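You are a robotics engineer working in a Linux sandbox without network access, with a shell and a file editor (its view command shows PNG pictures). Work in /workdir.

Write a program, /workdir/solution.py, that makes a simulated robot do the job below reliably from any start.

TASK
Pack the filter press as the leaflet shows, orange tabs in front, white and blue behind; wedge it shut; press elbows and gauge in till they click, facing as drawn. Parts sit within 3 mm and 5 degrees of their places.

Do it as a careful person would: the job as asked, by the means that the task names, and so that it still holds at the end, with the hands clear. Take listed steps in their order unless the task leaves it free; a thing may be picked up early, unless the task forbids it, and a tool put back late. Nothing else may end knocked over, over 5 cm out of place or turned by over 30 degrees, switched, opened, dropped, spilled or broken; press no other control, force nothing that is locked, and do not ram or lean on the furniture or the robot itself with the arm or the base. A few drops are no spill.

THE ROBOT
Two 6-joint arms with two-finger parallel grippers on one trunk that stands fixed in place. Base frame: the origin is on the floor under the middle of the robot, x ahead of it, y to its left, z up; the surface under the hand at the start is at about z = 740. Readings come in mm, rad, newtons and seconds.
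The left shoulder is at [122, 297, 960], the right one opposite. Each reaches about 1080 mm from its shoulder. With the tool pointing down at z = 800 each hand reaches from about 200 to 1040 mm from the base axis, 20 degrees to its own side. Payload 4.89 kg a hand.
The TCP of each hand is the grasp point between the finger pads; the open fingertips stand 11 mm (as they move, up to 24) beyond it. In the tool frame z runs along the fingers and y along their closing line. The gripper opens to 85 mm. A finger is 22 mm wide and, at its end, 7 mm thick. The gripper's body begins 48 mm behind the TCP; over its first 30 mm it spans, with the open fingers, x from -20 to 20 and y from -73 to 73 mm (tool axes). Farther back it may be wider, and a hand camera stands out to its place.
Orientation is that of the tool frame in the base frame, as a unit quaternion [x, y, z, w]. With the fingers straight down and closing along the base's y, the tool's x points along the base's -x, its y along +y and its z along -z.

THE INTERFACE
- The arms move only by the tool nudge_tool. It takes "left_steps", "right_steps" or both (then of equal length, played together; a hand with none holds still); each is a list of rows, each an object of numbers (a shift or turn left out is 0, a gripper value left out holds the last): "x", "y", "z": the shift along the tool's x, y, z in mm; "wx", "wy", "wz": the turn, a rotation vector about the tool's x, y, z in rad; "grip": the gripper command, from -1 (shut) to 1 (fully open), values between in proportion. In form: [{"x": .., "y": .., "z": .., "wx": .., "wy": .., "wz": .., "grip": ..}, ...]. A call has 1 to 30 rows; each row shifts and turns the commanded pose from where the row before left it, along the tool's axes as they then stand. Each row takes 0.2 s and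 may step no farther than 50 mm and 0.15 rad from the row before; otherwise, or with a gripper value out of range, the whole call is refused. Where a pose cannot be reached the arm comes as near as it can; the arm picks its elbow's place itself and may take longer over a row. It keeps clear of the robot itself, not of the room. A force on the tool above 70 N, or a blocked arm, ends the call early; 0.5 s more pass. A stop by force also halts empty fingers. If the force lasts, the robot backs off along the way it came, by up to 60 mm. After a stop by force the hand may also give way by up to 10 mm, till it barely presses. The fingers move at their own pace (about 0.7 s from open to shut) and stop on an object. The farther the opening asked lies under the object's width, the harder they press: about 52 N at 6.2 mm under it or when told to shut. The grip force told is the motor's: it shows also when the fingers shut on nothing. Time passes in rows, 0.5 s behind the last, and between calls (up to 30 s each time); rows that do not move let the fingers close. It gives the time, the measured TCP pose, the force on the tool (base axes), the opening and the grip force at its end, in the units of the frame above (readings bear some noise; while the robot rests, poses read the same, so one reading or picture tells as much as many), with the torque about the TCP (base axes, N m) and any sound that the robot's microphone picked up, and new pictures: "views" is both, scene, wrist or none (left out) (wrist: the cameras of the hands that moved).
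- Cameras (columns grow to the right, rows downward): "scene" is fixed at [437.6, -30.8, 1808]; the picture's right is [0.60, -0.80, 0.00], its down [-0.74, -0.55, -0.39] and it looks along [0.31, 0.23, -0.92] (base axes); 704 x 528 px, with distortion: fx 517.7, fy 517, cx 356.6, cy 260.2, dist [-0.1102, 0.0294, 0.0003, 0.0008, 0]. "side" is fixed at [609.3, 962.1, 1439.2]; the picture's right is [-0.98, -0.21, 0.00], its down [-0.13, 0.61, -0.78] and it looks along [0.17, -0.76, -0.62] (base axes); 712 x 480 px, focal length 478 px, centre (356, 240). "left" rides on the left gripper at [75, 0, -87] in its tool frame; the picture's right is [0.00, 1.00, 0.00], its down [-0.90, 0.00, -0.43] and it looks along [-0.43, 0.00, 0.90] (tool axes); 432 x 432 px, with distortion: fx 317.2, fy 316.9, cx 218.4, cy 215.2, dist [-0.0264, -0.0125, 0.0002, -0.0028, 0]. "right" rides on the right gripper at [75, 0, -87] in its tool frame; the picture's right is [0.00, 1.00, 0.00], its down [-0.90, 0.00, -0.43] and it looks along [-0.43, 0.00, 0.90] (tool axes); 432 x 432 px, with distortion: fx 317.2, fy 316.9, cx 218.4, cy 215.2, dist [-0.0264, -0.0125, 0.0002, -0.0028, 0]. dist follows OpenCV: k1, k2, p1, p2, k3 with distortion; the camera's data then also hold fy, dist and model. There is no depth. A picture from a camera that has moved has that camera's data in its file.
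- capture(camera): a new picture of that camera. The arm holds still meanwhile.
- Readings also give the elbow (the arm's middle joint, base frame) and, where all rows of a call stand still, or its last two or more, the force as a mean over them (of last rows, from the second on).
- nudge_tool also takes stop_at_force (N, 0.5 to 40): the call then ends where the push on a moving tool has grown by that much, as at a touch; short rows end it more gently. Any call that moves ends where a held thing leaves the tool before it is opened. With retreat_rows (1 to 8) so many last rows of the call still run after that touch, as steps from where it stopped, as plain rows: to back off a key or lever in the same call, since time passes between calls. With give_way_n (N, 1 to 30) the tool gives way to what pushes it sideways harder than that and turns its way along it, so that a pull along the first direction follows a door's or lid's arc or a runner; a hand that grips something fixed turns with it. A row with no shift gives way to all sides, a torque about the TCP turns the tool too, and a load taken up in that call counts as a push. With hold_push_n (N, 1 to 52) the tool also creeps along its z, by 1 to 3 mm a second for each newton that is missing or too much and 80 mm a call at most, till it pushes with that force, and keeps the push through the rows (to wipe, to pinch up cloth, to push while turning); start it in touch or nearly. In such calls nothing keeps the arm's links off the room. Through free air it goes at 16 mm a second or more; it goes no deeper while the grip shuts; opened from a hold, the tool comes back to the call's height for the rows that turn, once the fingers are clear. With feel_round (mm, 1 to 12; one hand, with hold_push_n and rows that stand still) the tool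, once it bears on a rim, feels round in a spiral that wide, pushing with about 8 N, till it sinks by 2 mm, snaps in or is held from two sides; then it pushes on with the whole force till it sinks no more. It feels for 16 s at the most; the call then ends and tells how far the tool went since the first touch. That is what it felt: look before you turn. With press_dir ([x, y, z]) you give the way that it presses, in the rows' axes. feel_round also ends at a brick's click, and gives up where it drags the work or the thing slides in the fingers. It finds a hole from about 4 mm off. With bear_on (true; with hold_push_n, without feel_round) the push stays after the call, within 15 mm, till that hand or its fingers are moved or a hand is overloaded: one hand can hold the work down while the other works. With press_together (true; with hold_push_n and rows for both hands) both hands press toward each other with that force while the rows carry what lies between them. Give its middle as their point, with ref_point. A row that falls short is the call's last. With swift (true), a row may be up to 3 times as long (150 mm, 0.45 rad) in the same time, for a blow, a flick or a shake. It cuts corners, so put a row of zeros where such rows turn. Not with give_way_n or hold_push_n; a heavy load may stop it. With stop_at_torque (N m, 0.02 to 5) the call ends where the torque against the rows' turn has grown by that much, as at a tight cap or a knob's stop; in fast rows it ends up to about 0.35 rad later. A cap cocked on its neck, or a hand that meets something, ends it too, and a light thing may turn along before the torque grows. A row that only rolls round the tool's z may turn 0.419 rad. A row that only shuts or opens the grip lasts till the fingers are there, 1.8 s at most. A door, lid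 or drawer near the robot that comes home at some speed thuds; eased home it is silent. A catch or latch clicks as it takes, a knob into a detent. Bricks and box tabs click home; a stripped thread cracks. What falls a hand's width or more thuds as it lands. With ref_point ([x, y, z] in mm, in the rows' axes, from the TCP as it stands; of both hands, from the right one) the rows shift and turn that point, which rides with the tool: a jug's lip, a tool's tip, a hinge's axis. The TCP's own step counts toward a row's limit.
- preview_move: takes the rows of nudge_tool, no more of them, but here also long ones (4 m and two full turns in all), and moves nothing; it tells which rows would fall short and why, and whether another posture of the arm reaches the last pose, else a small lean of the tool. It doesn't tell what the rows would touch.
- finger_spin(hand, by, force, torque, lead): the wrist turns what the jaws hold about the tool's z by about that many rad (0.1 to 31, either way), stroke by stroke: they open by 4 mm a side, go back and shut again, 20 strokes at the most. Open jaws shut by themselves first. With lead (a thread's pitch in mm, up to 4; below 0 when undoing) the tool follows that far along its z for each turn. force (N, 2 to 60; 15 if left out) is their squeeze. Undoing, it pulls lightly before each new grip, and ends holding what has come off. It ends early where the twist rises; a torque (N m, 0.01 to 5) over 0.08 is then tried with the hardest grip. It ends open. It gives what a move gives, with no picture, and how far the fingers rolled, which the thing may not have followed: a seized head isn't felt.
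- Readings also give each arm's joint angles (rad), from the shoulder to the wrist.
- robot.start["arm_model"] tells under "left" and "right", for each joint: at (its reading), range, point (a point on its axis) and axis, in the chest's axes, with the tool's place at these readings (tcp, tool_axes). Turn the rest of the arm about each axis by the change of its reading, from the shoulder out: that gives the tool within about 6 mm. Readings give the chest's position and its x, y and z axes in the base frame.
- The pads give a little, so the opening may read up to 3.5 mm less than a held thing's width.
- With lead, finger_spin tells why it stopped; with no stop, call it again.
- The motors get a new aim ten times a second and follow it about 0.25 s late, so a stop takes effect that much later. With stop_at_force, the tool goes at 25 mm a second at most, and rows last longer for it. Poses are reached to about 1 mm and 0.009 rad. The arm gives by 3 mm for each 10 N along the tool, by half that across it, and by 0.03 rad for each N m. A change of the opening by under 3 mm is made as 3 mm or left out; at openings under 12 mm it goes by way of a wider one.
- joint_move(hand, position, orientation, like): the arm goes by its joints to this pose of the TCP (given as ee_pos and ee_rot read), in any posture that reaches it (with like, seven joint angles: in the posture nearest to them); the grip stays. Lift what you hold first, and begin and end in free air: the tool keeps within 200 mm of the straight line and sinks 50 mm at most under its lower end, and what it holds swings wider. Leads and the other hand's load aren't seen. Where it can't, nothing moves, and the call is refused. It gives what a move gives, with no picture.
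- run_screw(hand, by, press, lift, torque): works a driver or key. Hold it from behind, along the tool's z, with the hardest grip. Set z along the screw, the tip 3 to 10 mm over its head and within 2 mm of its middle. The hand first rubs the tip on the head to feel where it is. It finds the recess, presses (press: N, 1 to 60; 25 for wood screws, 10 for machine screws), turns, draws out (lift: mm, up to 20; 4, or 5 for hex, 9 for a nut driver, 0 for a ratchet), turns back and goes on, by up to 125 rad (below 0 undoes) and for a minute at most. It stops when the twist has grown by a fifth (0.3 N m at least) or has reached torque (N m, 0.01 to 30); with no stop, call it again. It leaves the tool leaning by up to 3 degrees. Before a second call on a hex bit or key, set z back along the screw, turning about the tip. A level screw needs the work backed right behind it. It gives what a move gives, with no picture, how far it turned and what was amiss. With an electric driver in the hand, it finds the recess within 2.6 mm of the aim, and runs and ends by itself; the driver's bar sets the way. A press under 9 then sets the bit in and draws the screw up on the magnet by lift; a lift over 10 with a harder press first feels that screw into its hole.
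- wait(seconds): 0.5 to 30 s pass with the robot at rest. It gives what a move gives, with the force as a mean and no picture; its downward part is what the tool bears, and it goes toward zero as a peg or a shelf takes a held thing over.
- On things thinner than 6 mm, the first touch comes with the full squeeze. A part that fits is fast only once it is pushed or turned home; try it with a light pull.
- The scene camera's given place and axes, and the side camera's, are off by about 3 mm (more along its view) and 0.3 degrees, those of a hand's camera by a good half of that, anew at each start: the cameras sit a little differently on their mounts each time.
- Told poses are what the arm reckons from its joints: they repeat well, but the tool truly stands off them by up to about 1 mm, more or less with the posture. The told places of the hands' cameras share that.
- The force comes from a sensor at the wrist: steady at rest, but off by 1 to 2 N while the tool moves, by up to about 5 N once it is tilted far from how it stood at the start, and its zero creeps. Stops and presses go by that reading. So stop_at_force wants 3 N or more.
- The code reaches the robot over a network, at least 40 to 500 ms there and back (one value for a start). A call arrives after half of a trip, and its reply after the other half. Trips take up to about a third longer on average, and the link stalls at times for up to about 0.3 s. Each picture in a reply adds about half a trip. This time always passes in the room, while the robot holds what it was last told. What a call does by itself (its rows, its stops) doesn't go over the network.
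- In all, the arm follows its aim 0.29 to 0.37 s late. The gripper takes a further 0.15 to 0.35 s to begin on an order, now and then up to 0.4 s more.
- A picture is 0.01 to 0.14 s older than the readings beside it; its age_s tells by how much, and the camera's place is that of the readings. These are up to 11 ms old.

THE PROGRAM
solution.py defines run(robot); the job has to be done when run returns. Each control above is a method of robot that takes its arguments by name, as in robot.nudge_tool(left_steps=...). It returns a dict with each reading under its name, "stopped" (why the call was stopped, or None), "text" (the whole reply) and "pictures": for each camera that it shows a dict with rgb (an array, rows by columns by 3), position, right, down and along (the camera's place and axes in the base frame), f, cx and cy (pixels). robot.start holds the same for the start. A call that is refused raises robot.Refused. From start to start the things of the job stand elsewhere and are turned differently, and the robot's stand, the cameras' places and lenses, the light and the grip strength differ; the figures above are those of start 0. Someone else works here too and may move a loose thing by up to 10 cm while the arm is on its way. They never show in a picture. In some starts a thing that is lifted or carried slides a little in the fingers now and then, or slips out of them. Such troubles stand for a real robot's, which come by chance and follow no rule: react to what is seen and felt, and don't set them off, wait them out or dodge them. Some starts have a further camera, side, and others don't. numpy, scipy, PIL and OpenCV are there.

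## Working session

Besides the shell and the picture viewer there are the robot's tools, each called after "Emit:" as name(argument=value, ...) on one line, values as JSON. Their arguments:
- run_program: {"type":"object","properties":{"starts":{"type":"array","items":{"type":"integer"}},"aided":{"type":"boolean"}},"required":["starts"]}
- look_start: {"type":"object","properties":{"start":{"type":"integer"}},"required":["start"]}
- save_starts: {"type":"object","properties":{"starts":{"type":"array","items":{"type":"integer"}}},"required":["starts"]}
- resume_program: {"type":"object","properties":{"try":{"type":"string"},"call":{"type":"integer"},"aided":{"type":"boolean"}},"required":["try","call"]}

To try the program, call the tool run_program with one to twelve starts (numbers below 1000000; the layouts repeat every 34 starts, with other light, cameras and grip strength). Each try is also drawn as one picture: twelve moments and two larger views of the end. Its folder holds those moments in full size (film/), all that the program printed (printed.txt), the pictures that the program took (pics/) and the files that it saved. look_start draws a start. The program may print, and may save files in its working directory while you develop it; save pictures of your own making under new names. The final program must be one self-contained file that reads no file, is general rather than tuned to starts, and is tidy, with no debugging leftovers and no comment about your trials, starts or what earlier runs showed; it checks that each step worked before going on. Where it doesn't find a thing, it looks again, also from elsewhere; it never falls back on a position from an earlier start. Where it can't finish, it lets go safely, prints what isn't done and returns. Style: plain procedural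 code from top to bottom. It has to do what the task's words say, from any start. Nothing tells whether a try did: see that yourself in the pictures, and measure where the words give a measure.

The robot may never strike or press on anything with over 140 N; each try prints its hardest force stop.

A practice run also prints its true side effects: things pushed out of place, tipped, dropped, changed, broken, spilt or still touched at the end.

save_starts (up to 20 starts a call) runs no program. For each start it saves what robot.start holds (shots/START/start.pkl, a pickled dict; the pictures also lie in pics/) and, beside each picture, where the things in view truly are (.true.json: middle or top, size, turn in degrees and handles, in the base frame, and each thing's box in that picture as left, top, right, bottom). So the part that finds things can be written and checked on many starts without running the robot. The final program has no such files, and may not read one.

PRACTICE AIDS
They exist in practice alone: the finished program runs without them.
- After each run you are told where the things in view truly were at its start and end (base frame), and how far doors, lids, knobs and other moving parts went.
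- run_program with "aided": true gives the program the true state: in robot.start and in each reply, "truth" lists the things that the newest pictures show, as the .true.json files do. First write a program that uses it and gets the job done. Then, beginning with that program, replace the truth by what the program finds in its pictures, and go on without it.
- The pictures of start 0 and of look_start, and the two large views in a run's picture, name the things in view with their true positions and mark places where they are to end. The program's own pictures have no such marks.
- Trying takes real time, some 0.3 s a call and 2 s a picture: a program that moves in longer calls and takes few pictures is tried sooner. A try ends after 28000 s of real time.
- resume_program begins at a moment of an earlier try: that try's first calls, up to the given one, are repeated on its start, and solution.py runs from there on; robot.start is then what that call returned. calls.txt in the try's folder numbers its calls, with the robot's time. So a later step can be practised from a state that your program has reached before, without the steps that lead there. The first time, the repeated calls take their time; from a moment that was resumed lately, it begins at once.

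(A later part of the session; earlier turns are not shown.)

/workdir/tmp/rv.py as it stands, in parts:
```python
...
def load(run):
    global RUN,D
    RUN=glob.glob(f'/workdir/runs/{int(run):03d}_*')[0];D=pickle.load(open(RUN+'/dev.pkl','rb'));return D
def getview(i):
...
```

Emit:
run_program(starts=[1,2,3,4,5,6], aided=true)

```text
start 1: the program ran to its end; ended at 814 s after 322 calls; force stops 0; side effects: none; picture: runs/011_start1/film.png
truly, at the start (base frame, mm): filter press stand middle [730.0, -33.0, 793.0], turned -42.0 degrees; white filter plate middle [796.0, -415.0, 812.0], turned -75.0 degrees; orange cake frame middle [733.0, 195.0, 812.0], turned -89.0 degrees; blue wash plate middle [805.0, -452.0, 812.0], turned -75.0 degrees; orange cake frame middle [732.0, 233.0, 812.0], turned -89.0 degrees; white filter plate middle [786.0, -378.0, 812.0], turned 105.0 degrees; orange cake frame middle [732.0, 271.0, 812.0], turned 91.0 degrees; blue wash plate middle [776.0, -342.0, 812.0], turned -75.0 degrees; orange cake frame middle [731.0, 309.0, 812.0], turned -89.0 degrees; white filter plate middle [756.0, -268.0, 812.0], turned -75.0 degrees; orange cake frame middle [731.0, 347.0, 812.0], turned -89.0 degrees; blue wash plate middle [766.0, -305.0, 812.0], turned -75.0 degrees; press follower middle [730.0, 385.0, 812.0], turned -89.0 degrees; closing wedge middle [815.0, -488.0, 812.0], turned -75.0 degrees; red feed elbow middle [745.0, 473.0, 747.0], turned -6.0 degrees; blue filtrate elbow middle [837.0, 309.0, 747.0], turned -143.0 degrees
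truly, at the end (base frame, mm): filter press stand middle [730.0, -33.0, 793.0], turned -42.0 degrees; white filter plate middle [673.0, 20.0, 812.0], turned -42.0 degrees; orange cake frame middle [683.0, 10.0, 812.0], turned -42.0 degrees; blue wash plate middle [693.0, 0.0, 812.0], turned -42.0 degrees; orange cake frame middle [703.0, -9.0, 812.0], turned -42.0 degrees; white filter plate middle [756.0, -56.0, 812.0], turned -42.0 degrees; orange cake frame middle [745.0, -46.0, 812.0], turned -42.0 degrees; blue wash plate middle [735.0, -37.0, 812.0], turned -42.0 degrees; orange cake frame middle [725.0, -27.0, 812.0], turned -42.0 degrees; white filter plate middle [713.0, -19.0, 812.0], turned -42.0 degrees; orange cake frame middle [766.0, -65.0, 812.0], turned -42.0 degrees; blue wash plate middle [776.0, -74.0, 812.0], turned -42.0 degrees; press follower middle [788.0, -85.0, 812.0], turned -42.0 degrees; closing wedge middle [803.0, -99.0, 812.0], turned -43.0 degrees; red feed elbow middle [603.0, 47.0, 820.0], turned -42.0 degrees; blue filtrate elbow middle [638.0, 85.0, 820.0], turned -43.0 degrees
wr:0.94/0.9/0.1 ol:0.84/0.1/0.4 br:0.77/0.6/0.1 ol:0.85/0.4/0.1 wr:0.89/1.1/0.2 ol:0.83/0.6/0.7 br:0.80/0.4/0.4 ol:0.82/1.0/0.2 wr:0.87/1.1/0.3 ol:0.81/1.0/0.3 br:0.82/1.0/0.2 fl:0.86/0.7/0.1 wr:0.91/0.7/0.5 rr:0.85/0.3/0.2+ br:0.80/0.4/0.3+ gl:0.81/1.2/0.6+

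start 2: the program ran to its end; ended at 115 s after 42 calls; force stops 0; side effects: fp plate0 is still touched; picture: runs/011_start2/film.png
truly, at the start (base frame, mm): filter press stand middle [762.0, 50.0, 793.0], turned -87.0 degrees; white filter plate middle [793.0, -314.0, 812.0], turned -111.0 degrees; orange cake frame middle [826.0, 272.0, 812.0], turned -70.0 degrees; blue wash plate middle [779.0, -349.0, 812.0], turned -111.0 degrees; orange cake frame middle [813.0, 307.0, 812.0], turned -70.0 degrees; white filter plate middle [807.0, -279.0, 812.0], turned 69.0 degrees; orange cake frame middle [799.0, 343.0, 812.0], turned 110.0 degrees; blue wash plate middle [821.0, -243.0, 812.0], turned -111.0 degrees; orange cake frame middle [786.0, 379.0, 812.0], turned -70.0 degrees; white filter plate middle [848.0, -172.0, 812.0], turned -111.0 degrees; orange cake frame middle [773.0, 414.0, 812.0], turned -70.0 degrees; blue wash plate middle [835.0, -208.0, 812.0], turned -111.0 degrees; press follower middle [760.0, 450.0, 812.0], turned -70.0 degrees; closing wedge middle [766.0, -385.0, 812.0], turned -111.0 degrees; red feed elbow middle [571.0, 380.0, 747.0], turned -64.0 degrees; blue filtrate elbow middle [778.0, 576.0, 747.0], turned -72.0 degrees
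truly, at the end (base frame, mm): filter press stand middle [762.0, 50.0, 793.0], turned -87.0 degrees; white filter plate middle [290.0, -665.0, 1056.0], turned 131.0 degrees; orange cake frame middle [826.0, 272.0, 812.0], turned -70.0 degrees; blue wash plate middle [779.0, -349.0, 812.0], turned -111.0 degrees; orange cake frame middle [813.0, 307.0, 812.0], turned -70.0 degrees; white filter plate middle [807.0, -279.0, 812.0], turned 69.0 degrees; orange cake frame middle [799.0, 343.0, 812.0], turned 110.0 degrees; blue wash plate middle [821.0, -243.0, 812.0], turned -111.0 degrees; orange cake frame middle [786.0, 379.0, 812.0], turned -70.0 degrees; white filter plate middle [848.0, -172.0, 812.0], turned -111.0 degrees; orange cake frame middle [773.0, 414.0, 812.0], turned -70.0 degrees; blue wash plate middle [835.0, -208.0, 812.0], turned -111.0 degrees; press follower middle [760.0, 450.0, 812.0], turned -70.0 degrees; closing wedge middle [766.0, -385.0, 812.0], turned -111.0 degrees; red feed elbow middle [571.0, 380.0, 747.0], turned -64.0 degrees; blue filtrate elbow middle [778.0, 576.0, 747.0], turned -72.0 degrees
there is no place to put the white plate down
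there is no place to put the white plate down
there is no place to put the white plate down
there is no place to put the white plate down
there is no place to put the white plate down
there is no place to put the white plate down
there is no place to put the white plate down
there is no place to put the white plate down
there is no place to put the white plate down
there is no place to put the white plate down
Not finished: the white plate does not get to its place.

start 3: the program ran to its end; ended at 1196 s after 510 calls; force stops 0; side effects: fp blue on the floor; picture: runs/011_start3/film.png
truly, at the start (base frame, mm): filter press stand middle [489.0, -20.0, 793.0], turned -90.0 degrees; white filter plate middle [692.0, -399.0, 812.0], turned -98.0 degrees; orange cake frame middle [699.0, 167.0, 812.0], turned -79.0 degrees; blue wash plate middle [687.0, -437.0, 812.0], turned -98.0 degrees; orange cake frame middle [692.0, 205.0, 812.0], turned -79.0 degrees; white filter plate middle [697.0, -361.0, 812.0], turned 82.0 degrees; orange cake frame middle [684.0, 242.0, 812.0], turned 101.0 degrees; blue wash plate middle [702.0, -324.0, 812.0], turned -98.0 degrees; orange cake frame middle [677.0, 279.0, 812.0], turned -79.0 degrees; white filter plate middle [712.0, -248.0, 812.0], turned -98.0 degrees; orange cake frame middle [670.0, 316.0, 812.0], turned -79.0 degrees; blue wash plate middle [707.0, -286.0, 812.0], turned -98.0 degrees; press follower middle [662.0, 354.0, 812.0], turned -79.0 degrees; closing wedge middle [682.0, -474.0, 812.0], turned -98.0 degrees; red feed elbow middle [510.0, 467.0, 747.0], turned 2.0 degrees; blue filtrate elbow middle [644.0, 88.0, 747.0], turned -122.0 degrees
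truly, at the end (base frame, mm): filter press stand middle [489.0, -20.0, 793.0], turned -90.0 degrees; white filter plate middle [489.0, -54.0, 812.0], turned -90.0 degrees; orange cake frame middle [488.0, 44.0, 812.0], turned -90.0 degrees; blue wash plate middle [489.0, -82.0, 812.0], turned -90.0 degrees; orange cake frame middle [488.0, 16.0, 812.0], turned -90.0 degrees; white filter plate middle [489.0, 2.0, 812.0], turned -90.0 degrees; orange cake frame middle [489.0, -68.0, 812.0], turned -90.0 degrees; blue wash plate middle [489.0, -26.0, 812.0], turned -90.0 degrees; orange cake frame middle [488.0, -12.0, 812.0], turned -90.0 degrees; white filter plate middle [490.0, 58.0, 812.0], turned -90.0 degrees; orange cake frame middle [489.0, -40.0, 812.0], turned -90.0 degrees; blue wash plate middle [490.0, 30.0, 812.0], turned -90.0 degrees; press follower middle [488.0, -98.0, 812.0], turned -90.0 degrees; closing wedge middle [488.0, -119.0, 812.0], turned -90.0 degrees; red feed elbow middle [466.0, 127.0, 820.0], turned -107.0 degrees; blue filtrate elbow middle [380.0, -565.0, 7.0], turned 107.0 degrees
the blue elbow slipped out of the fingers
the left hand does not get to its place
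Not finished: the blue elbow does not get to its place.
wr:0.94/0.7/1.2 ol:0.83/0.7/0.4 br:0.82/0.5/1.0 ol:0.81/0.8/0.2 wr:0.94/0.3/1.2 ol:0.84/1.1/0.1 br:0.81/0.4/1.0 ol:0.84/0.4/0.2 wr:0.93/0.4/1.4 ol:0.76/1.0/0.4 br:0.75/0.4/1.0 fl:0.78/0.3/0.7 wr:0.90/1.3/0.4 rr:0.87/2.9/16.3+

start 4: the program ran to its end; ended at 889 s after 322 calls; force stops 0; side effects: none; picture: runs/011_start4/film.png
truly, at the start (base frame, mm): filter press stand middle [730.0, -79.0, 793.0], turned -91.0 degrees; white filter plate middle [697.0, -444.0, 812.0], turned -104.0 degrees; orange cake frame middle [746.0, 196.0, 812.0], turned -93.0 degrees; blue wash plate middle [688.0, -481.0, 812.0], turned -104.0 degrees; orange cake frame middle [748.0, 234.0, 812.0], turned -93.0 degrees; white filter plate middle [706.0, -407.0, 812.0], turned 76.0 degrees; orange cake frame middle [750.0, 272.0, 812.0], turned 87.0 degrees; blue wash plate middle [716.0, -370.0, 812.0], turned -104.0 degrees; orange cake frame middle [752.0, 310.0, 812.0], turned -93.0 degrees; white filter plate middle [735.0, -297.0, 812.0], turned -104.0 degrees; orange cake frame middle [753.0, 348.0, 812.0], turned -93.0 degrees; blue wash plate middle [725.0, -334.0, 812.0], turned -104.0 degrees; press follower middle [755.0, 386.0, 812.0], turned -93.0 degrees; closing wedge middle [678.0, -518.0, 812.0], turned -104.0 degrees; red feed elbow middle [568.0, -105.0, 747.0], turned 68.0 degrees; blue filtrate elbow middle [884.0, 232.0, 747.0], turned 102.0 degrees
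truly, at the end (base frame, mm): filter press stand middle [730.0, -79.0, 793.0], turned -91.0 degrees; white filter plate middle [730.0, -57.0, 812.0], turned -91.0 degrees; orange cake frame middle [729.0, -15.0, 812.0], turned -91.0 degrees; blue wash plate middle [730.0, -141.0, 812.0], turned -91.0 degrees; orange cake frame middle [730.0, -71.0, 812.0], turned -91.0 degrees; white filter plate middle [730.0, -113.0, 812.0], turned -91.0 degrees; orange cake frame middle [729.0, -43.0, 812.0], turned -91.0 degrees; blue wash plate middle [730.0, -85.0, 812.0], turned -91.0 degrees; orange cake frame middle [730.0, -99.0, 812.0], turned -91.0 degrees; white filter plate middle [731.0, -1.0, 812.0], turned -91.0 degrees; orange cake frame middle [729.0, -127.0, 812.0], turned -91.0 degrees; blue wash plate middle [731.0, -29.0, 812.0], turned -91.0 degrees; press follower middle [730.0, -157.0, 812.0], turned -91.0 degrees; closing wedge middle [729.0, -177.0, 812.0], turned -91.0 degrees; red feed elbow middle [705.0, 69.0, 820.0], turned -91.0 degrees; blue filtrate elbow middle [757.0, 68.0, 820.0], turned -90.0 degrees
wr:0.94/0.8/1.0 ol:0.83/0.8/0.2 br:0.82/0.5/0.8 ol:0.74/0.7/0.2 wr:0.91/0.7/0.8 ol:0.85/0.4/0.5 br:0.82/0.4/0.6 ol:0.82/0.2/0.2 wr:0.93/1.2/1.0 ol:0.86/0.1/0.3 br:0.81/0.8/0.8 fl:0.77/0.4/0.3 wr:0.94/0.4/0.4 rr:0.88/0.4/0.5+ br:0.83/0.5/0.7+ gl:0.80/1.0/3.4+

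start 5: the program ran to its end; ended at 876 s after 332 calls; force stops 0; side effects: none; picture: runs/011_start5/film.png
truly, at the start (base frame, mm): filter press stand middle [638.0, -6.0, 793.0], turned 176.0 degrees; white filter plate middle [627.0, -317.0, 812.0], turned -92.0 degrees; orange cake frame middle [710.0, 228.0, 812.0], turned -87.0 degrees; blue wash plate middle [626.0, -355.0, 812.0], turned -92.0 degrees; orange cake frame middle [708.0, 266.0, 812.0], turned -87.0 degrees; white filter plate middle [629.0, -279.0, 812.0], turned 88.0 degrees; orange cake frame middle [706.0, 304.0, 812.0], turned 93.0 degrees; blue wash plate middle [630.0, -241.0, 812.0], turned -92.0 degrees; orange cake frame middle [704.0, 342.0, 812.0], turned -87.0 degrees; white filter plate middle [632.0, -165.0, 812.0], turned -92.0 degrees; orange cake frame middle [702.0, 379.0, 812.0], turned -87.0 degrees; blue wash plate middle [631.0, -203.0, 812.0], turned -92.0 degrees; press follower middle [700.0, 417.0, 812.0], turned -87.0 degrees; closing wedge middle [625.0, -393.0, 812.0], turned -92.0 degrees; red feed elbow middle [491.0, 514.0, 747.0], turned -76.0 degrees; blue filtrate elbow middle [711.0, 115.0, 747.0], turned 153.0 degrees
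truly, at the end (base frame, mm): filter press stand middle [638.0, -6.0, 793.0], turned 176.0 degrees; white filter plate middle [660.0, -9.0, 812.0], turned 176.0 degrees; orange cake frame middle [590.0, -4.0, 812.0], turned 176.0 degrees; blue wash plate middle [576.0, -3.0, 812.0], turned 176.0 degrees; orange cake frame middle [618.0, -6.0, 812.0], turned 176.0 degrees; white filter plate middle [604.0, -5.0, 812.0], turned 176.0 degrees; orange cake frame middle [646.0, -8.0, 812.0], turned 176.0 degrees; blue wash plate middle [632.0, -7.0, 812.0], turned 176.0 degrees; orange cake frame middle [674.0, -10.0, 812.0], turned 176.0 degrees; white filter plate middle [715.0, -13.0, 812.0], turned 176.0 degrees; orange cake frame middle [701.0, -12.0, 812.0], turned 176.0 degrees; blue wash plate middle [688.0, -11.0, 812.0], turned 176.0 degrees; press follower middle [560.0, -2.0, 812.0], turned 176.0 degrees; closing wedge middle [539.0, 0.0, 812.0], turned 176.0 degrees; red feed elbow middle [787.0, 9.0, 820.0], turned 179.0 degrees; blue filtrate elbow middle [783.0, -43.0, 820.0], turned 176.0 degrees
wr:0.91/0.4/1.1 ol:0.83/0.3/0.5 br:0.86/0.3/1.1 ol:0.82/0.4/0.2 wr:0.92/0.4/1.2 ol:0.84/0.4/0.3 br:0.85/0.2/1.3 ol:0.84/0.5/0.3 wr:0.93/3.1/1.1 ol:0.81/0.6/0.3 br:0.85/0.3/1.4 fl:0.79/0.5/0.8 wr:0.94/0.5/0.3 rr:0.78/1.6/4.9+ br:0.80/0.6/0.6+ gr:0.18/4.5/0.5-

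start 6: the program ran to its end; ended at 871 s after 320 calls; force stops 0; side effects: none; picture: runs/011_start6/film.png
truly, at the start (base frame, mm): filter press stand middle [589.0, 42.0, 793.0], turned -13.0 degrees; white filter plate middle [561.0, -302.0, 812.0], turned -88.0 degrees; orange cake frame middle [698.0, 188.0, 812.0], turned -80.0 degrees; blue wash plate middle [563.0, -340.0, 812.0], turned -88.0 degrees; orange cake frame middle [692.0, 226.0, 812.0], turned -80.0 degrees; white filter plate middle [560.0, -264.0, 812.0], turned 92.0 degrees; orange cake frame middle [685.0, 263.0, 812.0], turned 100.0 degrees; blue wash plate middle [558.0, -226.0, 812.0], turned -88.0 degrees; orange cake frame middle [679.0, 300.0, 812.0], turned -80.0 degrees; white filter plate middle [555.0, -150.0, 812.0], turned -88.0 degrees; orange cake frame middle [673.0, 338.0, 812.0], turned -80.0 degrees; blue wash plate middle [557.0, -188.0, 812.0], turned -88.0 degrees; press follower middle [666.0, 375.0, 812.0], turned -80.0 degrees; closing wedge middle [564.0, -378.0, 812.0], turned -88.0 degrees; red feed elbow middle [539.0, 211.0, 747.0], turned 161.0 degrees; blue filtrate elbow middle [429.0, 305.0, 747.0], turned -154.0 degrees
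truly, at the end (base frame, mm): filter press stand middle [589.0, 42.0, 793.0], turned -13.0 degrees; white filter plate middle [568.0, 47.0, 812.0], turned -13.0 degrees; orange cake frame middle [527.0, 56.0, 812.0], turned -13.0 degrees; blue wash plate middle [649.0, 27.0, 812.0], turned -13.0 degrees; orange cake frame middle [554.0, 51.0, 812.0], turned -13.0 degrees; white filter plate middle [622.0, 34.0, 812.0], turned -13.0 degrees; orange cake frame middle [636.0, 31.0, 812.0], turned -13.0 degrees; blue wash plate middle [540.0, 53.0, 812.0], turned -13.0 degrees; orange cake frame middle [581.0, 44.0, 812.0], turned -13.0 degrees; white filter plate middle [513.0, 59.0, 812.0], turned -13.0 degrees; orange cake frame middle [608.0, 37.0, 812.0], turned -13.0 degrees; blue wash plate middle [595.0, 40.0, 812.0], turned -13.0 degrees; press follower middle [665.0, 23.0, 812.0], turned -13.0 degrees; closing wedge middle [685.0, 19.0, 812.0], turned -14.0 degrees; red feed elbow middle [439.0, 49.0, 821.0], turned -9.0 degrees; blue filtrate elbow middle [451.0, 101.0, 820.0], turned -13.0 degrees
wl:0.95/0.5/0.1 ol:0.88/0.1/0.4 bl:0.83/0.3/0.2 ol:0.88/0.8/0.1 wr:0.83/1.8/0.2 ol:0.88/0.7/0.3 bl:0.82/0.6/0.3 ol:0.81/1.3/0.4 wr:0.90/0.7/0.2 ol:0.89/0.4/0.3 br:0.78/1.4/0.1 fl:0.91/1.3/0.3 wr:0.96/0.8/0.2 rl:0.85/2.0/3.5- bl:0.85/0.8/0.4+ gr:0.80/0.4/2.6+
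```

```bash
cd /workdir; n=$(grep -n "install white" runs/011_start2/log.txt | head -1| cut -d: -f1); tail -n +$n runs/011_start2/log.txt | cut -c1-200 | head -22; echo; n=$(grep -n "install red" runs/011_start3/log.txt | cut -d: -f1); tail -n +$n runs/011_start3/log.txt | cut -c1-250 | grep -v "track \(bar\|frame rack\|plate rack\)\|park\|photo" | head -75
```

```text
[ 32    79s   11c] install white plate [-78.0,0,0]
[ 32    79s   11c]  pick_to_seat [white plate,white plate,white plate] [758.1, 128.2, 739.3] yaw -87.1 z [0.0, -0.0, 1.0]
[ 32    79s   13c]   = [right,white plate,grasp(w18 o31 c0.3)]
[ 32    79s   13c]  take right white plate grasp(w18 o31 c0.3)
[ 32    79s   13c]   park left
[ 33    79s   13c]     > left 23  [278.1, 678.7, 1110.2] F [0.8, -0.3, -0.1] w 85.1
[ 34    85s   13c]    > right 12  [803.1, -337.2, 927.4] F [-0.4, 0.8, 0.2] w 30.7
[ 35    89s   13c]   photo right
[ 35    89s   13c]   #69 track plate rack [v35] 0.79 moved [0.1, -1.0, -0.0] [0.0, 0.0, -0.1] -> [808.0, -278.2, 741.2] yaw 68.2 z [-0.0, -0.0, 1.0]
[ 35    89s   13c]   #70 track white plate [v35] 0.78 moved [-0.3, 0.2, -0.1] [0.0, 0.3, -0.1] -> [793.8, -312.5, 740.6] yaw -111.9 z [-0.0, -0.01, 1.0]
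[ 35    89s   13c]   #71 track white plate [v35] 0.67 moved [0.4, -0.2, -0.1] [-0.1, -0.6, -0.2] -> [793.9, -312.0, 740.7] yaw 68.0 z [-0.01, -0.01, 1.0]
[ 35    89s   13c]   close_on right white plate grasp(w18 o31 c0.3)
[ 36    89s   13c]     > right 2  [805.5, -335.0, 912.4] F [-0.4, 0.0, -0.1] w 30.7
[ 37    90s   13c]     > right 11 {'stop_at_force': 7} [809.0, -326.6, 863.1] F [-0.6, 0.0, -0.4] w 30.7
[ 38    93s   13c]     > right 1  [809.0, -326.6, 863.2] F [-0.5, 0.3, -0.3] w 18.1
[ 39    95s   13c]    > right 22 {'stop_at_force': 15} [808.7, -326.8, 972.8] F [0.3, 0.8, -1.1] w 18.1
[ 39   100s   13c]  hang right white plate [-78.0,0,0]
[ 39   100s   13c]   park left
[ 40   100s   13c]    > right 13  [777.6, 118.1, 971.9] F [0.1, 0.2, -1.3] w 18.1
[ 41   104s   13c]   photo right
[ 41   104s   13c]   #72 track white plate [v41] 0.87 moved [-0.2, -0.4, -2.3] [-0.2, 1.0, 0.2] -> [756.6, 125.0, 847.0] yaw -87.0 z [0.01, -0.02, 1.0]
[ 41   104s   13c]   #73 track stand [v41] 0.66 moved [-1.6, -0.0, -0.0] [-0.0, -0.0, -0.3] -> [761.9, 51.8, 739.3] yaw -87.4 z [0.0, -0.0, 1.0]

[226   558s   25c] install red elbow [-137,-26,71]
[226   558s   25c]  pick_to_seat [red elbow] [463.3, 118.4, 810.3] yaw -90.2 z [0.0, 0.0, 1.0]
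[226   558s   27c]   = [left,red elbow,grasp(w17 o30 c0.4)]
[226   558s   27c]  take left red elbow grasp(w17 o30 c0.4)
[227   558s   27c]     > right 17  [277.3, -679.1, 1111.4] F [0.4, -0.4, 0.1] w 31.2
[228   564s   27c]    > left 12  [518.6, 477.8, 829.5] F [0.3, 0.2, 0.1] w 31.2
[229   568s   27c]   #189 track red elbow [v229] 0.89 moved [0.7, -0.1, 0.3] [-0.2, -0.1, 0.0] -> [520.6, 476.0, 747.6] yaw 1.6 z [0.03, -1.0, 0.0]
[229   568s   27c]   close_on left red elbow grasp(w17 o30 c0.4)
[230   568s   27c]     > left 2  [521.0, 479.9, 816.4] F [-0.1, -0.5, 0.4] w 31.2
[231   569s   27c]     > left 11 {'stop_at_force': 7} [521.0, 479.1, 764.3] F [0.6, 0.0, 0.2] w 31.2
[232   572s   27c]     > left 1  [521.0, 479.2, 764.2] F [0.7, 0.1, 0.0] w 16.8
[233   573s   27c]    > left 9 {'stop_at_force': 15} [521.1, 479.0, 809.1] F [0.3, 0.3, -0.7] w 16.8
[234   575s   27c]   #190 track red elbow [v234] 0.85 moved [0.4, 0.5, 0.0] [-2.4, 0.1, -0.4] -> [521.1, 475.8, 792.6] yaw 1.7 z [0.02, -1.0, 0.05]
[234   575s   27c]  hand_over left red elbow [463.3, 118.4, 810.3] yaw -90.2 z [0.0, 0.0, 1.0]
[235   575s   28c]    > left 25  [493.0, -249.0, 896.9] F [1.4, -0.3, 1.6] w 16.8
[236   582s   28c]    > right 30  [485.0, -342.6, 964.9] F [-1.4, 1.6, 0.3] w 31.2
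[237   588s   28c]    > right 3  [493.3, -333.1, 959.8] F [-1.5, 1.6, 0.2] w 31.2
[239   590s   28c]   #191 track red elbow [v238,v239] 0.85 moved [-0.1, 0.0, 0.2] [-0.0, 0.2, 1.0] -> [493.0, -262.5, 887.5] yaw 6.9 z [0.01, -0.69, 0.72]
[239   590s   28c]   close_on right red elbow grasp(w16.8 o29.8 c0.0)
[240   590s   28c]     > right 2  [493.4, -321.8, 949.3] F [-1.3, 1.1, 0.2] w 31.2
[241   591s   28c]     > right 11 {'stop_at_force': 7} [493.5, -287.6, 913.4] F [-1.2, 1.1, 0.4] w 31.2
[242   594s   28c]     > right 1  [493.5, -287.7, 913.5] F [-0.8, 0.8, 0.1] w 17.2
[242   595s   28c]   let_go left
[243   595s   28c]     > left 1  [493.1, -248.7, 897.0] F [1.4, -0.5, 1.3] w 30.0
[244   597s   28c]     > left 14 {'stop_at_force': 15} [493.0, -202.9, 942.9] F [1.0, -0.3, 1.2] w 30.0
[246   600s   28c]   #192 track red elbow [v245,v246] 0.75 moved [-0.1, -0.2, -0.3] [-0.2, -0.5, 1.0] -> [492.8, -262.1, 887.4] yaw 7.1 z [-0.01, -0.69, 0.72]
[246   600s   28c]   = True
[246   600s   28c]  press_in right red elbow [-137,-26,71]
[247   600s   29c]     > left 30  [317.3, 608.4, 1099.4] F [0.5, -0.6, 0.4] w 30.0
[248   607s   29c]     > left 6  [278.4, 680.6, 1109.5] F [0.7, -0.2, -0.1] w 30.0
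[249   609s   29c]    > right 30  [468.0, 46.3, 940.1] F [-0.7, -0.6, -0.1] w 16.4
[250   616s   29c]    > right 10  [462.6, 117.4, 872.4] F [-0.1, -0.5, 0.5] w 16.4
[251   619s   29c]   #193 track red elbow [v251] 0.63 moved [-1.0, -0.1, 0.6] [0.2, 0.9, 0.4] -> [463.3, 119.4, 836.4] yaw -89.6 z [-0.01, -0.01, 1.0]
[251   619s   29c]   #194 track stand [v251] 0.79 moved [1.4, 0.3, 0.0] [0.0, 0.0, -0.1] -> [489.1, -20.0, 739.3] yaw -90.3 z [0.0, 0.0, 1.0]
[252   619s   29c]    > right 2  [463.8, 115.1, 872.5] F [-0.2, 0.1, 0.1] w 16.4
[253   620s   29c]    > right 13 {'stop_at_force': 4} [463.4, 116.0, 852.7] F [0.2, 1.3, -0.3] w 16.4 stopped in row 13 (right hand): the force on the tool changed by as much as was asked; the commanded pose now lies on the row's line, as far along a
[254   623s   29c]    > right 3 {'hold_push_n': 52, 'feel_round': 4} [463.3, 116.8, 843.5] F [-0.5, 0.1, 0.6] w 16.4 the right tool went since the first touch: [0.0, 0.9, -4.0] heard: snap stopped in row 3 (right hand): it sank and bears again, or is
[254   631s   29c]   let_go right
[255   631s   29c]     > right 1  [463.3, 116.9, 844.4] F [0.1, -0.4, 0.4] w 30.0
[256   632s   29c]     > right 13 {'stop_at_force': 15} [463.9, 118.6, 909.5] F [0.2, -0.4, -0.1] w 30.0
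[256   636s   29c]  is_seated right red elbow [-137,-26,71]
[257   636s   30c]   #196 track stand [v257] 0.77 moved [-0.2, -0.0, -0.0] [0.0, 0.0, -0.1] -> [489.1, -19.9, 739.3] yaw -90.3 z [0.0, -0.0, 1.0]
[257   636s   30c]   look pts 190 [red elbow]
[258   636s   30c]     > right 14  [511.3, 151.4, 919.7] F [0.2, -1.6, -0.1] w 85.3
[259   640s   30c]   #199 track red elbow [v257,v259] 0.87 moved [1.0, 2.6, 0.7] [0.1, -0.4, -16.3] -> [463.6, 116.6, 811.1] yaw -106.6 z [0.0, 0.01, 1.0]
[259   640s   30c]   = False
[259   640s   30c] install blue elbow [-137,26,71]
[259   640s   30c]  pick_to_seat [blue elbow] [516.0, 117.0, 810.3] yaw -90.3 z [0.0, -0.0, 1.0]
[259   640s   31c]   = [left,blue elbow,grasp(w17 o30 c0.7)]
[259   640s   31c]  take left blue elbow grasp(w17 o30 c0.7)
[260   640s   32c]     > right 24  [278.7, -680.1, 1111.5] F [0.5, -0.1, -0.2] w 85.3
[261   647s   32c]    > left 29  [661.5, 64.0, 824.8] F [1.0, 0.4, -0.8] w 30.0
[262   653s   32c]   #200 track blue elbow [v262] 0.88 moved [0.2, 0.0, -0.6] [-0.2, -0.2, -0.0] -> [645.1, 74.5, 747.6] yaw -122.2 z [-0.85, 0.53, 0.01]
[262   653s   32c]   close_on left blue elbow grasp(w17 o30 c0.7)
[263   653s   32c]     > left 2  [660.4, 64.5, 813.6] F [0.2, -0.1, -0.3] w 30.0
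[264   654s   32c]     > left 11 {'stop_at_force': 7} [649.6, 71.4, 765.9] F [0.0, 0.1, -0.1] w 30.0
[265   657s   32c]     > left 1  [649.7, 71.5, 766.0] F [0.4, 0.0, -0.4] w 16.8
[266   659s   32c]    > left 9 {'stop_at_force': 15} [649.3, 71.6, 810.6] F [0.5, 0.1, -0.7] w 16.8
[267   661s   32c]   #201 track blue elbow [v267] 0.85 moved [0.3, 0.3, -0.2] [-2.3, 0.5, -0.7] -> [644.8, 74.3, 792.0] yaw -121.7 z [-0.85, 0.53, 0.05]
[267   661s   32c]  hand_over left blue elbow [516.0, 117.0, 810.3] yaw -90.3 z [0.0, -0.0, 1.0]
[268   661s   32c]    > left 27  [489.7, -246.0, 897.2] F [1.3, -0.6, 1.6] w 16.8
[269   668s   32c]    > right 13  [489.5, -339.5, 948.7] F [-1.1, 1.8, -0.1] w 29.5
[271   671s   33c]   #202 track blue elbow [v270,v271] 0.76 moved [0.0, 0.8, 0.3] [2.9, -0.8, 0.8] -> [489.7, -261.0, 886.4] yaw 4.5 z [-0.01, -0.81, 0.58]
[271   671s   33c]   close_on right blue elbow grasp(w16.8 o29.8 c0.0)
[272   671s   33c]     > right 2  [488.5, -330.0, 936.9] F [-0.7, 2.2, 0.3] w 29.5
[273   672s   33c]     > right 11 {'stop_at_force': 7} [488.5, -289.8, 907.7] F [-1.4, 1.6, 0.1] w 29.3
[274   675s   33c]     > right 1  [488.8, -290.3, 907.6] F [-0.8, 0.7, 0.1] w 16.8
[274   677s   33c]   let_go left
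[275   677s   33c]     > left 1  [489.6, -245.9, 897.5] F [1.4, -0.2, 1.8] w 30.0
[276   678s   33c]     > left 13 {'stop_at_force': 15} [490.2, -195.9, 938.1] F [1.7, -0.6, 1.6] w 30.0
[278   681s   33c]   #203 track blue elbow [v277,v278] 0.67 moved [0.2, -0.3, 0.1] [-0.3, -0.1, 0.5] -> [489.8, -260.6, 887.0] yaw 4.9 z [-0.01, -0.81, 0.59]
[278   681s   33c]   = True
[278   681s   33c]  press_in right blue elbow [-137,26,71]
[279   681s   33c]     > left 30  [328.5, 587.3, 1103.0] F [0.6, -0.6, 0.3] w 30.0
[280   688s   33c]     > left 7  [279.7, 680.5, 1109.1] F [0.4, -0.4, 0.1] w 30.0
```

```bash
cd /workdir && awk '/^\[28[1-9]/' runs/011_start3/log.txt | cut -c1-250 | head -14; python3 - <<'EOF'
import pickle
D=pickle.load(open('/workdir/runs/011_start3/dev.pkl','rb'))
for c,t in D['truth'].items():
    if 250<c<258 or 278<c<286: print(c,[(x['name'][:5],x['centre'],x['yaw'],x['tilt']) for x in t if 'elbow' in x['name']])
EOF
grep -n "does not get" runs/011_start3/log.txt | head -3;  grep -B8 -m1 "hand does not get" runs/011_start3/log.txt | cut -c1-260; python3 tmp/rv.py 11_start3 193 199 2>&1 | tail -1
```

```text
[281   691s   33c]    > right 30  [494.4, -215.8, 939.0] F [-1.3, 1.1, -0.7] w 0.0 heard: thud stopped in row 8 (right hand): the held thing left the tool; the commanded pose is now the measured one
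[281   693s   33c]   !! the blue elbow slipped out of the fingers
[281   693s   33c]  find [blue elbow]
[281   693s   33c]   park left
[281   693s   33c]   park right
[282   693s   33c]     > right 15  [278.0, -680.3, 1109.0] F [0.3, 0.0, -0.1] w 0.0 heard: thud, thud, thud
[283   697s   33c]   photo scene
[283   697s   34c]   park left
[283   697s   34c]   park right
[284   697s   34c]   photo side
[284   697s   34c]   #204 seek blue elbow [v284] 0.29  -> [903.3, 357.3, 747.6] yaw 164.0 z [0.28, 0.96, -0.0]
[284   697s   34c]   #205 seek blue elbow [v284] 0.33  -> [534.5, 300.7, 747.6] yaw 75.3 z [0.97, -0.25, -0.0]
[284   697s   35c]   #206 seek blue elbow [v284] 0.32  -> [467.7, 295.5, 747.5] yaw 15.2 z [0.26, -0.96, 0.0]
[284   697s   35c]   look pts 400
251 [('red f', [466.0, 129.0, 846.0], -106.0, 1), ('blue ', [644.0, 88.0, 747.0], -122.0, 90)]
252 [('red f', [467.0, 126.0, 846.0], -107.0, 1), ('blue ', [644.0, 88.0, 747.0], -122.0, 90)]
253 [('red f', [466.0, 127.0, 826.0], -107.0, 1), ('blue ', [644.0, 88.0, 747.0], -122.0, 90)]
254 [('red f', [466.0, 127.0, 820.0], -107.0, 0), ('blue ', [644.0, 88.0, 747.0], -122.0, 90)]
255 [('red f', [466.0, 127.0, 820.0], -107.0, 0), ('blue ', [644.0, 88.0, 747.0], -122.0, 90)]
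256 [('red f', [466.0, 127.0, 820.0], -107.0, 0), ('blue ', [644.0, 88.0, 747.0], -122.0, 90)]
257 [('red f', [466.0, 127.0, 820.0], -107.0, 0), ('blue ', [644.0, 88.0, 747.0], -122.0, 90)]
279 [('red f', [466.0, 127.0, 820.0], -107.0, 0), ('blue ', [479.0, -269.0, 891.0], 5.0, 54)]
280 [('red f', [466.0, 127.0, 820.0], -107.0, 0), ('blue ', [479.0, -269.0, 891.0], 5.0, 54)]
281 [('red f', [466.0, 127.0, 820.0], -107.0, 0), ('blue ', [359.0, -483.0, 571.0], 92.0, 31)]
282 [('red f', [466.0, 127.0, 820.0], -107.0, 0), ('blue ', [380.0, -565.0, 7.0], 107.0, 90)]
283 [('red f', [466.0, 127.0, 820.0], -107.0, 0), ('blue ', [380.0, -565.0, 7.0], 107.0, 90)]
284 [('red f', [466.0, 127.0, 820.0], -107.0, 0), ('blue ', [380.0, -565.0, 7.0], 107.0, 90)]
285 [('red f', [466.0, 127.0, 820.0], -107.0, 0), ('blue ', [380.0, -565.0, 7.0], 107.0, 90)]
1091:[507  1181s   65c]    !! the left hand does not get to its place
1092:[507  1181s   65c]   !! the left hand does not get to its place
1093:[507  1181s   65c]  !! the blue elbow does not get to its place
[502  1171s   65c]    photo right
[502  1171s   65c]   look pts 400
[503  1171s   65c]     > right 17  [881.9, 25.5, 1037.3] F [-0.2, -0.2, 0.6] w 85.3
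[504  1175s   65c]    photo right
[504  1175s   65c]   look pts 400
[505  1175s   65c]     > left 20  [400.2, -34.0, 1040.2] F [0.1, -0.2, 0.0] w 85.3 left hand out of reach, approached as far as the arm can: row 18 (row 18: the arm would meet the other arm; short by 26.0 mm and 0.052 rad)
[506  1180s   65c]     > left 3  [400.1, -34.1, 1040.1] F [0.1, -0.3, 1.0] w 85.3 left hand out of reach, approached as far as the arm can: row 1 (row 1: the arm would meet the other arm; short by 26.0 mm and 0.052 rad)
[507  1180s   65c]     > left 3  [400.1, -34.1, 1040.1] F [-0.3, -0.2, 0.7] w 85.3 left hand out of reach, approached as far as the arm can: row 1 (row 1: the arm would meet the other arm; short by 26.0 mm and 0.052 rad)
[507  1181s   65c]    !! the left hand does not get to its place
ValueError: invalid literal for int() with base 10: '11_start3'
```

```bash
cd /workdir && for s in 1 4 5 6; do echo "== $s"; n=$(grep -n "install red" runs/011_start$s/log.txt | cut -d: -f1); tail -n +$n runs/011_start$s/log.txt | grep -B1 "feel_round" | grep -v "^--" | sed 's/stopped in row [0-9]* (.... *.* hand)://; s/the commanded pose.*//; s/the force on the tool changed.*/FORCE/; s/the [a-z]* tool went since the first touch/went/' | cut -c1-240; done
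```

```text
== 1
[251   625s   24c]    > right 14 {'stop_at_force': 4} [610.9, 40.0, 853.2] F [0.8, -0.6, 0.5] w 17.2  FORCE
[252   628s   24c]    > right 3 {'hold_push_n': 52, 'feel_round': 4} [611.2, 39.4, 834.5] F [-3.2, 0.0, 3.8] w 16.8 went: [0.2, -0.3, -18.2] heard: snap  it sank and bears again, or is held from two sides; 
[281   698s   28c]    > right 13 {'stop_at_force': 4} [645.7, 77.1, 854.2] F [-0.2, 0.5, 0.5] w 16.8  FORCE
[282   700s   28c]    > right 3 {'hold_push_n': 52, 'feel_round': 4} [645.7, 78.2, 834.6] F [-4.4, -2.0, 4.2] w 16.8 went: [0.0, 1.1, -19.7] heard: snap  it sank and bears again, or is held from two sides; 
[315   785s   32c]    > left 13 {'stop_at_force': 4} [657.0, 32.8, 902.2] F [0.6, -1.5, 1.4] w 16.0  FORCE
[316   788s   32c]    > left 3 {'hold_push_n': 52, 'feel_round': 4} [658.0, 31.9, 900.0] F [-2.6, 2.6, 1.9] w 16.0 went: [0.8, -0.8, -1.4] heard: snap  it sank and bears again, or is held from two sides; 
== 4
[253   687s   27c]    > right 13 {'stop_at_force': 4} [705.4, 58.4, 853.2] F [0.3, 0.1, 1.3] w 16.8  FORCE
[254   691s   27c]    > right 3 {'hold_push_n': 52, 'feel_round': 4} [705.3, 58.1, 834.9] F [-3.3, -1.4, 5.5] w 16.8 went: [0.1, -0.2, -18.3]  it sank and bears again, or is held from two sides; 
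[284   773s   31c]    > right 13 {'stop_at_force': 4} [757.5, 58.8, 847.9] F [0.1, 0.0, 3.2] w 16.8
[285   776s   31c]    > right 3 {'hold_push_n': 52, 'feel_round': 4} [757.3, 58.6, 834.6] F [-3.9, -2.8, 5.2] w 16.8 went: [-0.3, -0.3, -12.9] heard: snap  it sank and bears again, or is held from two sides; 
[314   852s   34c]    > left 13 {'stop_at_force': 4} [731.1, 18.3, 900.2] F [-0.8, 0.6, 0.2] w 16.0  FORCE
[315   856s   34c]    > left 3 {'hold_push_n': 52, 'feel_round': 4} [730.4, 18.2, 898.4] F [-2.6, 1.1, 2.3] w 16.0 went: [-0.4, -0.2, -1.6] heard: snap  it sank and bears again, or is held from two sides; 
== 5
[260   673s   29c]    > right 13 {'stop_at_force': 4} [776.1, 9.6, 853.1] F [-0.4, 0.1, -0.1] w 16.8  FORCE
[261   676s   29c]    > right 3 {'hold_push_n': 52, 'feel_round': 4} [775.8, 9.4, 834.9] F [-1.5, 1.4, 5.1] w 16.8 went: [-0.4, 0.2, -19.0] heard: snap  it sank and bears again, or is held from two sides; 
[293   761s   33c]    > right 13 {'stop_at_force': 4} [772.7, -42.5, 848.5] F [0.7, -0.6, 0.5] w 16.8  FORCE
[294   764s   33c]    > right 3 {'hold_push_n': 52, 'feel_round': 4} [772.9, -42.4, 834.9] F [-1.5, 0.0, 4.4] w 16.8 went: [0.3, 0.1, -13.6] heard: snap  it sank and bears again, or is held from two sides; 
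[324   845s   36c]    > right 13 {'stop_at_force': 4} [739.2, -15.2, 907.1] F [-0.6, -1.4, 1.7] w 16.0  FORCE
[325   848s   36c]    > right 3 {'hold_push_n': 52, 'feel_round': 4} [737.5, -17.5, 899.2] F [-1.9, -0.7, 3.2] w 16.0 went: [-1.8, -2.3, -8.0]  it sank and bears again, or is held from two sides; 
== 6
[250   667s   27c]    > left 13 {'stop_at_force': 4} [448.9, 48.1, 853.8] F [2.4, -2.3, -1.6] w 16.8  FORCE
[251   670s   27c]    > left 3 {'hold_push_n': 52, 'feel_round': 4} [449.5, 47.6, 848.7] F [5.4, 4.1, 5.8] w 16.8 went: [0.6, -0.7, -0.2]
[282   768s   31c]    > left 13 {'stop_at_force': 4} [461.5, 98.3, 854.3] F [0.7, -0.4, 0.0] w 16.8  FORCE
[283   771s   31c]    > left 3 {'hold_push_n': 52, 'feel_round': 4} [461.2, 98.4, 834.9] F [1.9, -0.3, 2.0] w 16.8 went: [-0.1, 0.3, -19.3] heard: snap  it sank and bears again, or is held from two sides; 
[312   843s   34c]    > right 13 {'stop_at_force': 4} [493.7, 63.8, 905.6] F [-0.8, 0.8, 0.0] w 16.0  FORCE
[313   846s   34c]    > right 3 {'hold_push_n': 52, 'feel_round': 4} [494.3, 64.0, 899.4] F [-0.7, 1.1, 3.1] w 16.0 went: [0.5, 0.4, -6.5] heard: snap  it sank and bears again, or is held from two sides; 
```

```bash
cd /workdir && python3 - <<'EOF'
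p='tmp/rv.py';s=open(p).read()
s=s.replace('''RUN=glob.glob(f'/workdir/runs/{int(run):03d}_*')[0];''','''a=str(run).split(':');RUN=glob.glob(f'/workdir/runs/{int(a[0]):03d}_start{a[1] if len(a)>1 else "*"}')[0];''')
open(p,'w').write(s)
EOF
for s in 1 3 4 5 6; do echo "== $s"; grep -A8 " hang " runs/011_start$s/log.txt | grep "#.*track [wobf][^ar]\|#.*track orange" | sed 's/.*\] \([0-9.]*\) moved/\1/; s/->.*//' | tr -d ' ' | tr '\n' ' '; echo; done; python3 tmp/rv.py 11:3 192 193 199 203
```

```text
== 1
0.89[-0.3,-0.4,0.0][-0.2,-0.2,-0.1] 0.84[0.5,0.5,0.1][0.4,-0.0,0.2] 0.86[-0.1,-0.2,0.1][-0.2,-0.1,-0.2] 0.81[0.7,0.1,0.0][0.0,-0.4,-0.1] 0.88[0.6,-0.2,0.4][-0.2,-0.9,-0.1] 0.84[0.8,-0.3,-0.7][-0.4,-0.7,-0.1] 0.83[0.3,0.0,0.4][0.1,-0.8,-0.1] 0.85[0.1,0.4,-0.1][0.3,-0.6,0.2] 0.9[0.0,-0.1,0.2][-0.1,-0.2,-0.3] 0.81[0.6,0.7,0.3][0.5,-0.6,0.0] 0.84[0.2,0.3,0.2][0.2,-0.8,0.0] 0.73[1.8,0.1,-3.1][0.1,-2.8,-0.2] 0.87[-0.2,-0.2,0.3][-0.0,0.3,-0.0] 
== 3
0.83[-0.2,-0.0,0.1][-0.1,0.2,-0.0] 0.83[0.3,-0.9,-1.2][-0.6,0.6,-0.3] 0.83[-0.0,0.2,-0.0][0.1,0.4,0.0] 0.82[0.9,-0.2,-7.3][-0.1,-0.4,0.1] 0.79[1.1,-0.4,-1.1][-0.3,0.1,0.3] 0.84[0.2,-0.4,-0.8][-0.2,-0.1,0.1] 0.81[-0.0,0.2,0.3][0.1,-0.3,-0.1] 0.84[0.1,-0.3,-0.5][-0.2,0.0,-0.1] 0.81[-0.1,-0.0,-0.4][0.0,-0.8,-0.3] 0.74[-0.7,-0.3,-2.9][-0.5,-1.0,-0.2] 0.81[-0.4,0.4,-0.0][0.4,0.5,0.0] 0.71[0.3,-0.2,-0.1][-0.2,-0.5,-0.2] 0.8[0.2,0.2,-0.4][0.1,-0.9,-0.1] 
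== 4
0.88[-0.3,0.4,-2.4][0.6,0.0,-0.1] 0.82[0.6,-0.2,-6.7][-0.1,0.3,-0.1] 0.85[-0.4,-0.3,-0.4][-0.4,0.2,0.2] 0.84[0.3,-0.6,-5.8][-0.7,-0.8,-0.1] 0.9[-0.7,0.0,0.1][0.1,1.0,0.1] 0.83[0.2,-0.1,-0.5][-0.1,-0.1,-0.2] 0.82[-0.4,-0.5,0.0][-0.5,0.2,0.2] 0.85[0.3,-0.0,-0.5][0.0,-0.2,0.0] 0.9[-0.7,-0.1,-7.1][-0.1,0.0,0.3] 0.86[0.5,-0.0,-0.4][0.0,-0.5,0.2] 0.83[-0.3,0.6,-0.1][0.5,0.6,-0.2] 0.68[0.4,0.1,-5.5][-0.2,-3.3,0.1] 0.83[0.7,0.2,0.0][0.2,-1.6,-0.0] 
== 5
0.92[-0.1,0.6,0.9][0.4,0.4,-0.2] 0.89[-0.0,0.5,0.3][0.5,0.3,-0.1] 0.88[0.3,0.4,0.5][0.4,0.0,0.1] 0.87[-0.5,0.5,0.3][0.4,0.7,-0.2] 0.93[0.1,0.3,0.8][0.3,0.1,-0.0] 0.86[-0.7,0.2,-0.2][0.1,0.4,-0.3] 0.86[0.2,-0.0,-2.8][0.1,-0.0,-0.2] 0.86[-0.0,0.5,0.7][0.5,0.5,-0.1] 0.92[0.5,0.6,-1.2][0.6,0.3,0.1] 0.86[-0.2,0.1,-0.4][0.0,0.2,-0.3] 0.84[-0.5,0.8,0.4][0.4,0.9,-0.3] 0.86[0.0,0.3,0.1][0.2,0.6,-0.1] 0.83[0.5,-0.0,0.5][0.0,-0.3,0.2] 
== 6
0.94[0.3,0.2,0.1][-0.0,-1.1,-0.1] 0.87[0.6,0.2,-0.4][0.1,-0.2,0.2] 0.85[-0.0,0.0,0.4][0.1,-0.9,-0.1] 0.88[0.4,0.1,-0.7][0.1,-0.2,0.1] 0.87[-1.3,0.3,-3.1][0.4,-0.8,-0.1] 0.89[0.5,-0.0,-0.2][-0.1,-0.4,0.1] 0.85[-0.4,-0.1,-0.1][-0.0,-0.2,-0.3] 0.9[0.5,-0.3,-2.7][-0.6,-0.9,-0.4] 0.93[0.0,-0.3,0.0][-0.3,-0.0,-0.2] 0.87[0.3,-0.4,-0.4][-0.4,-0.7,-0.2] 0.85[-0.2,-0.6,0.2][-0.4,-0.3,-0.3] 0.81[-0.4,-0.1,-6.7][-0.1,-0.1,-0.0] 0.84[0.0,-0.3,0.1][0.1,0.1,0.1] 
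```

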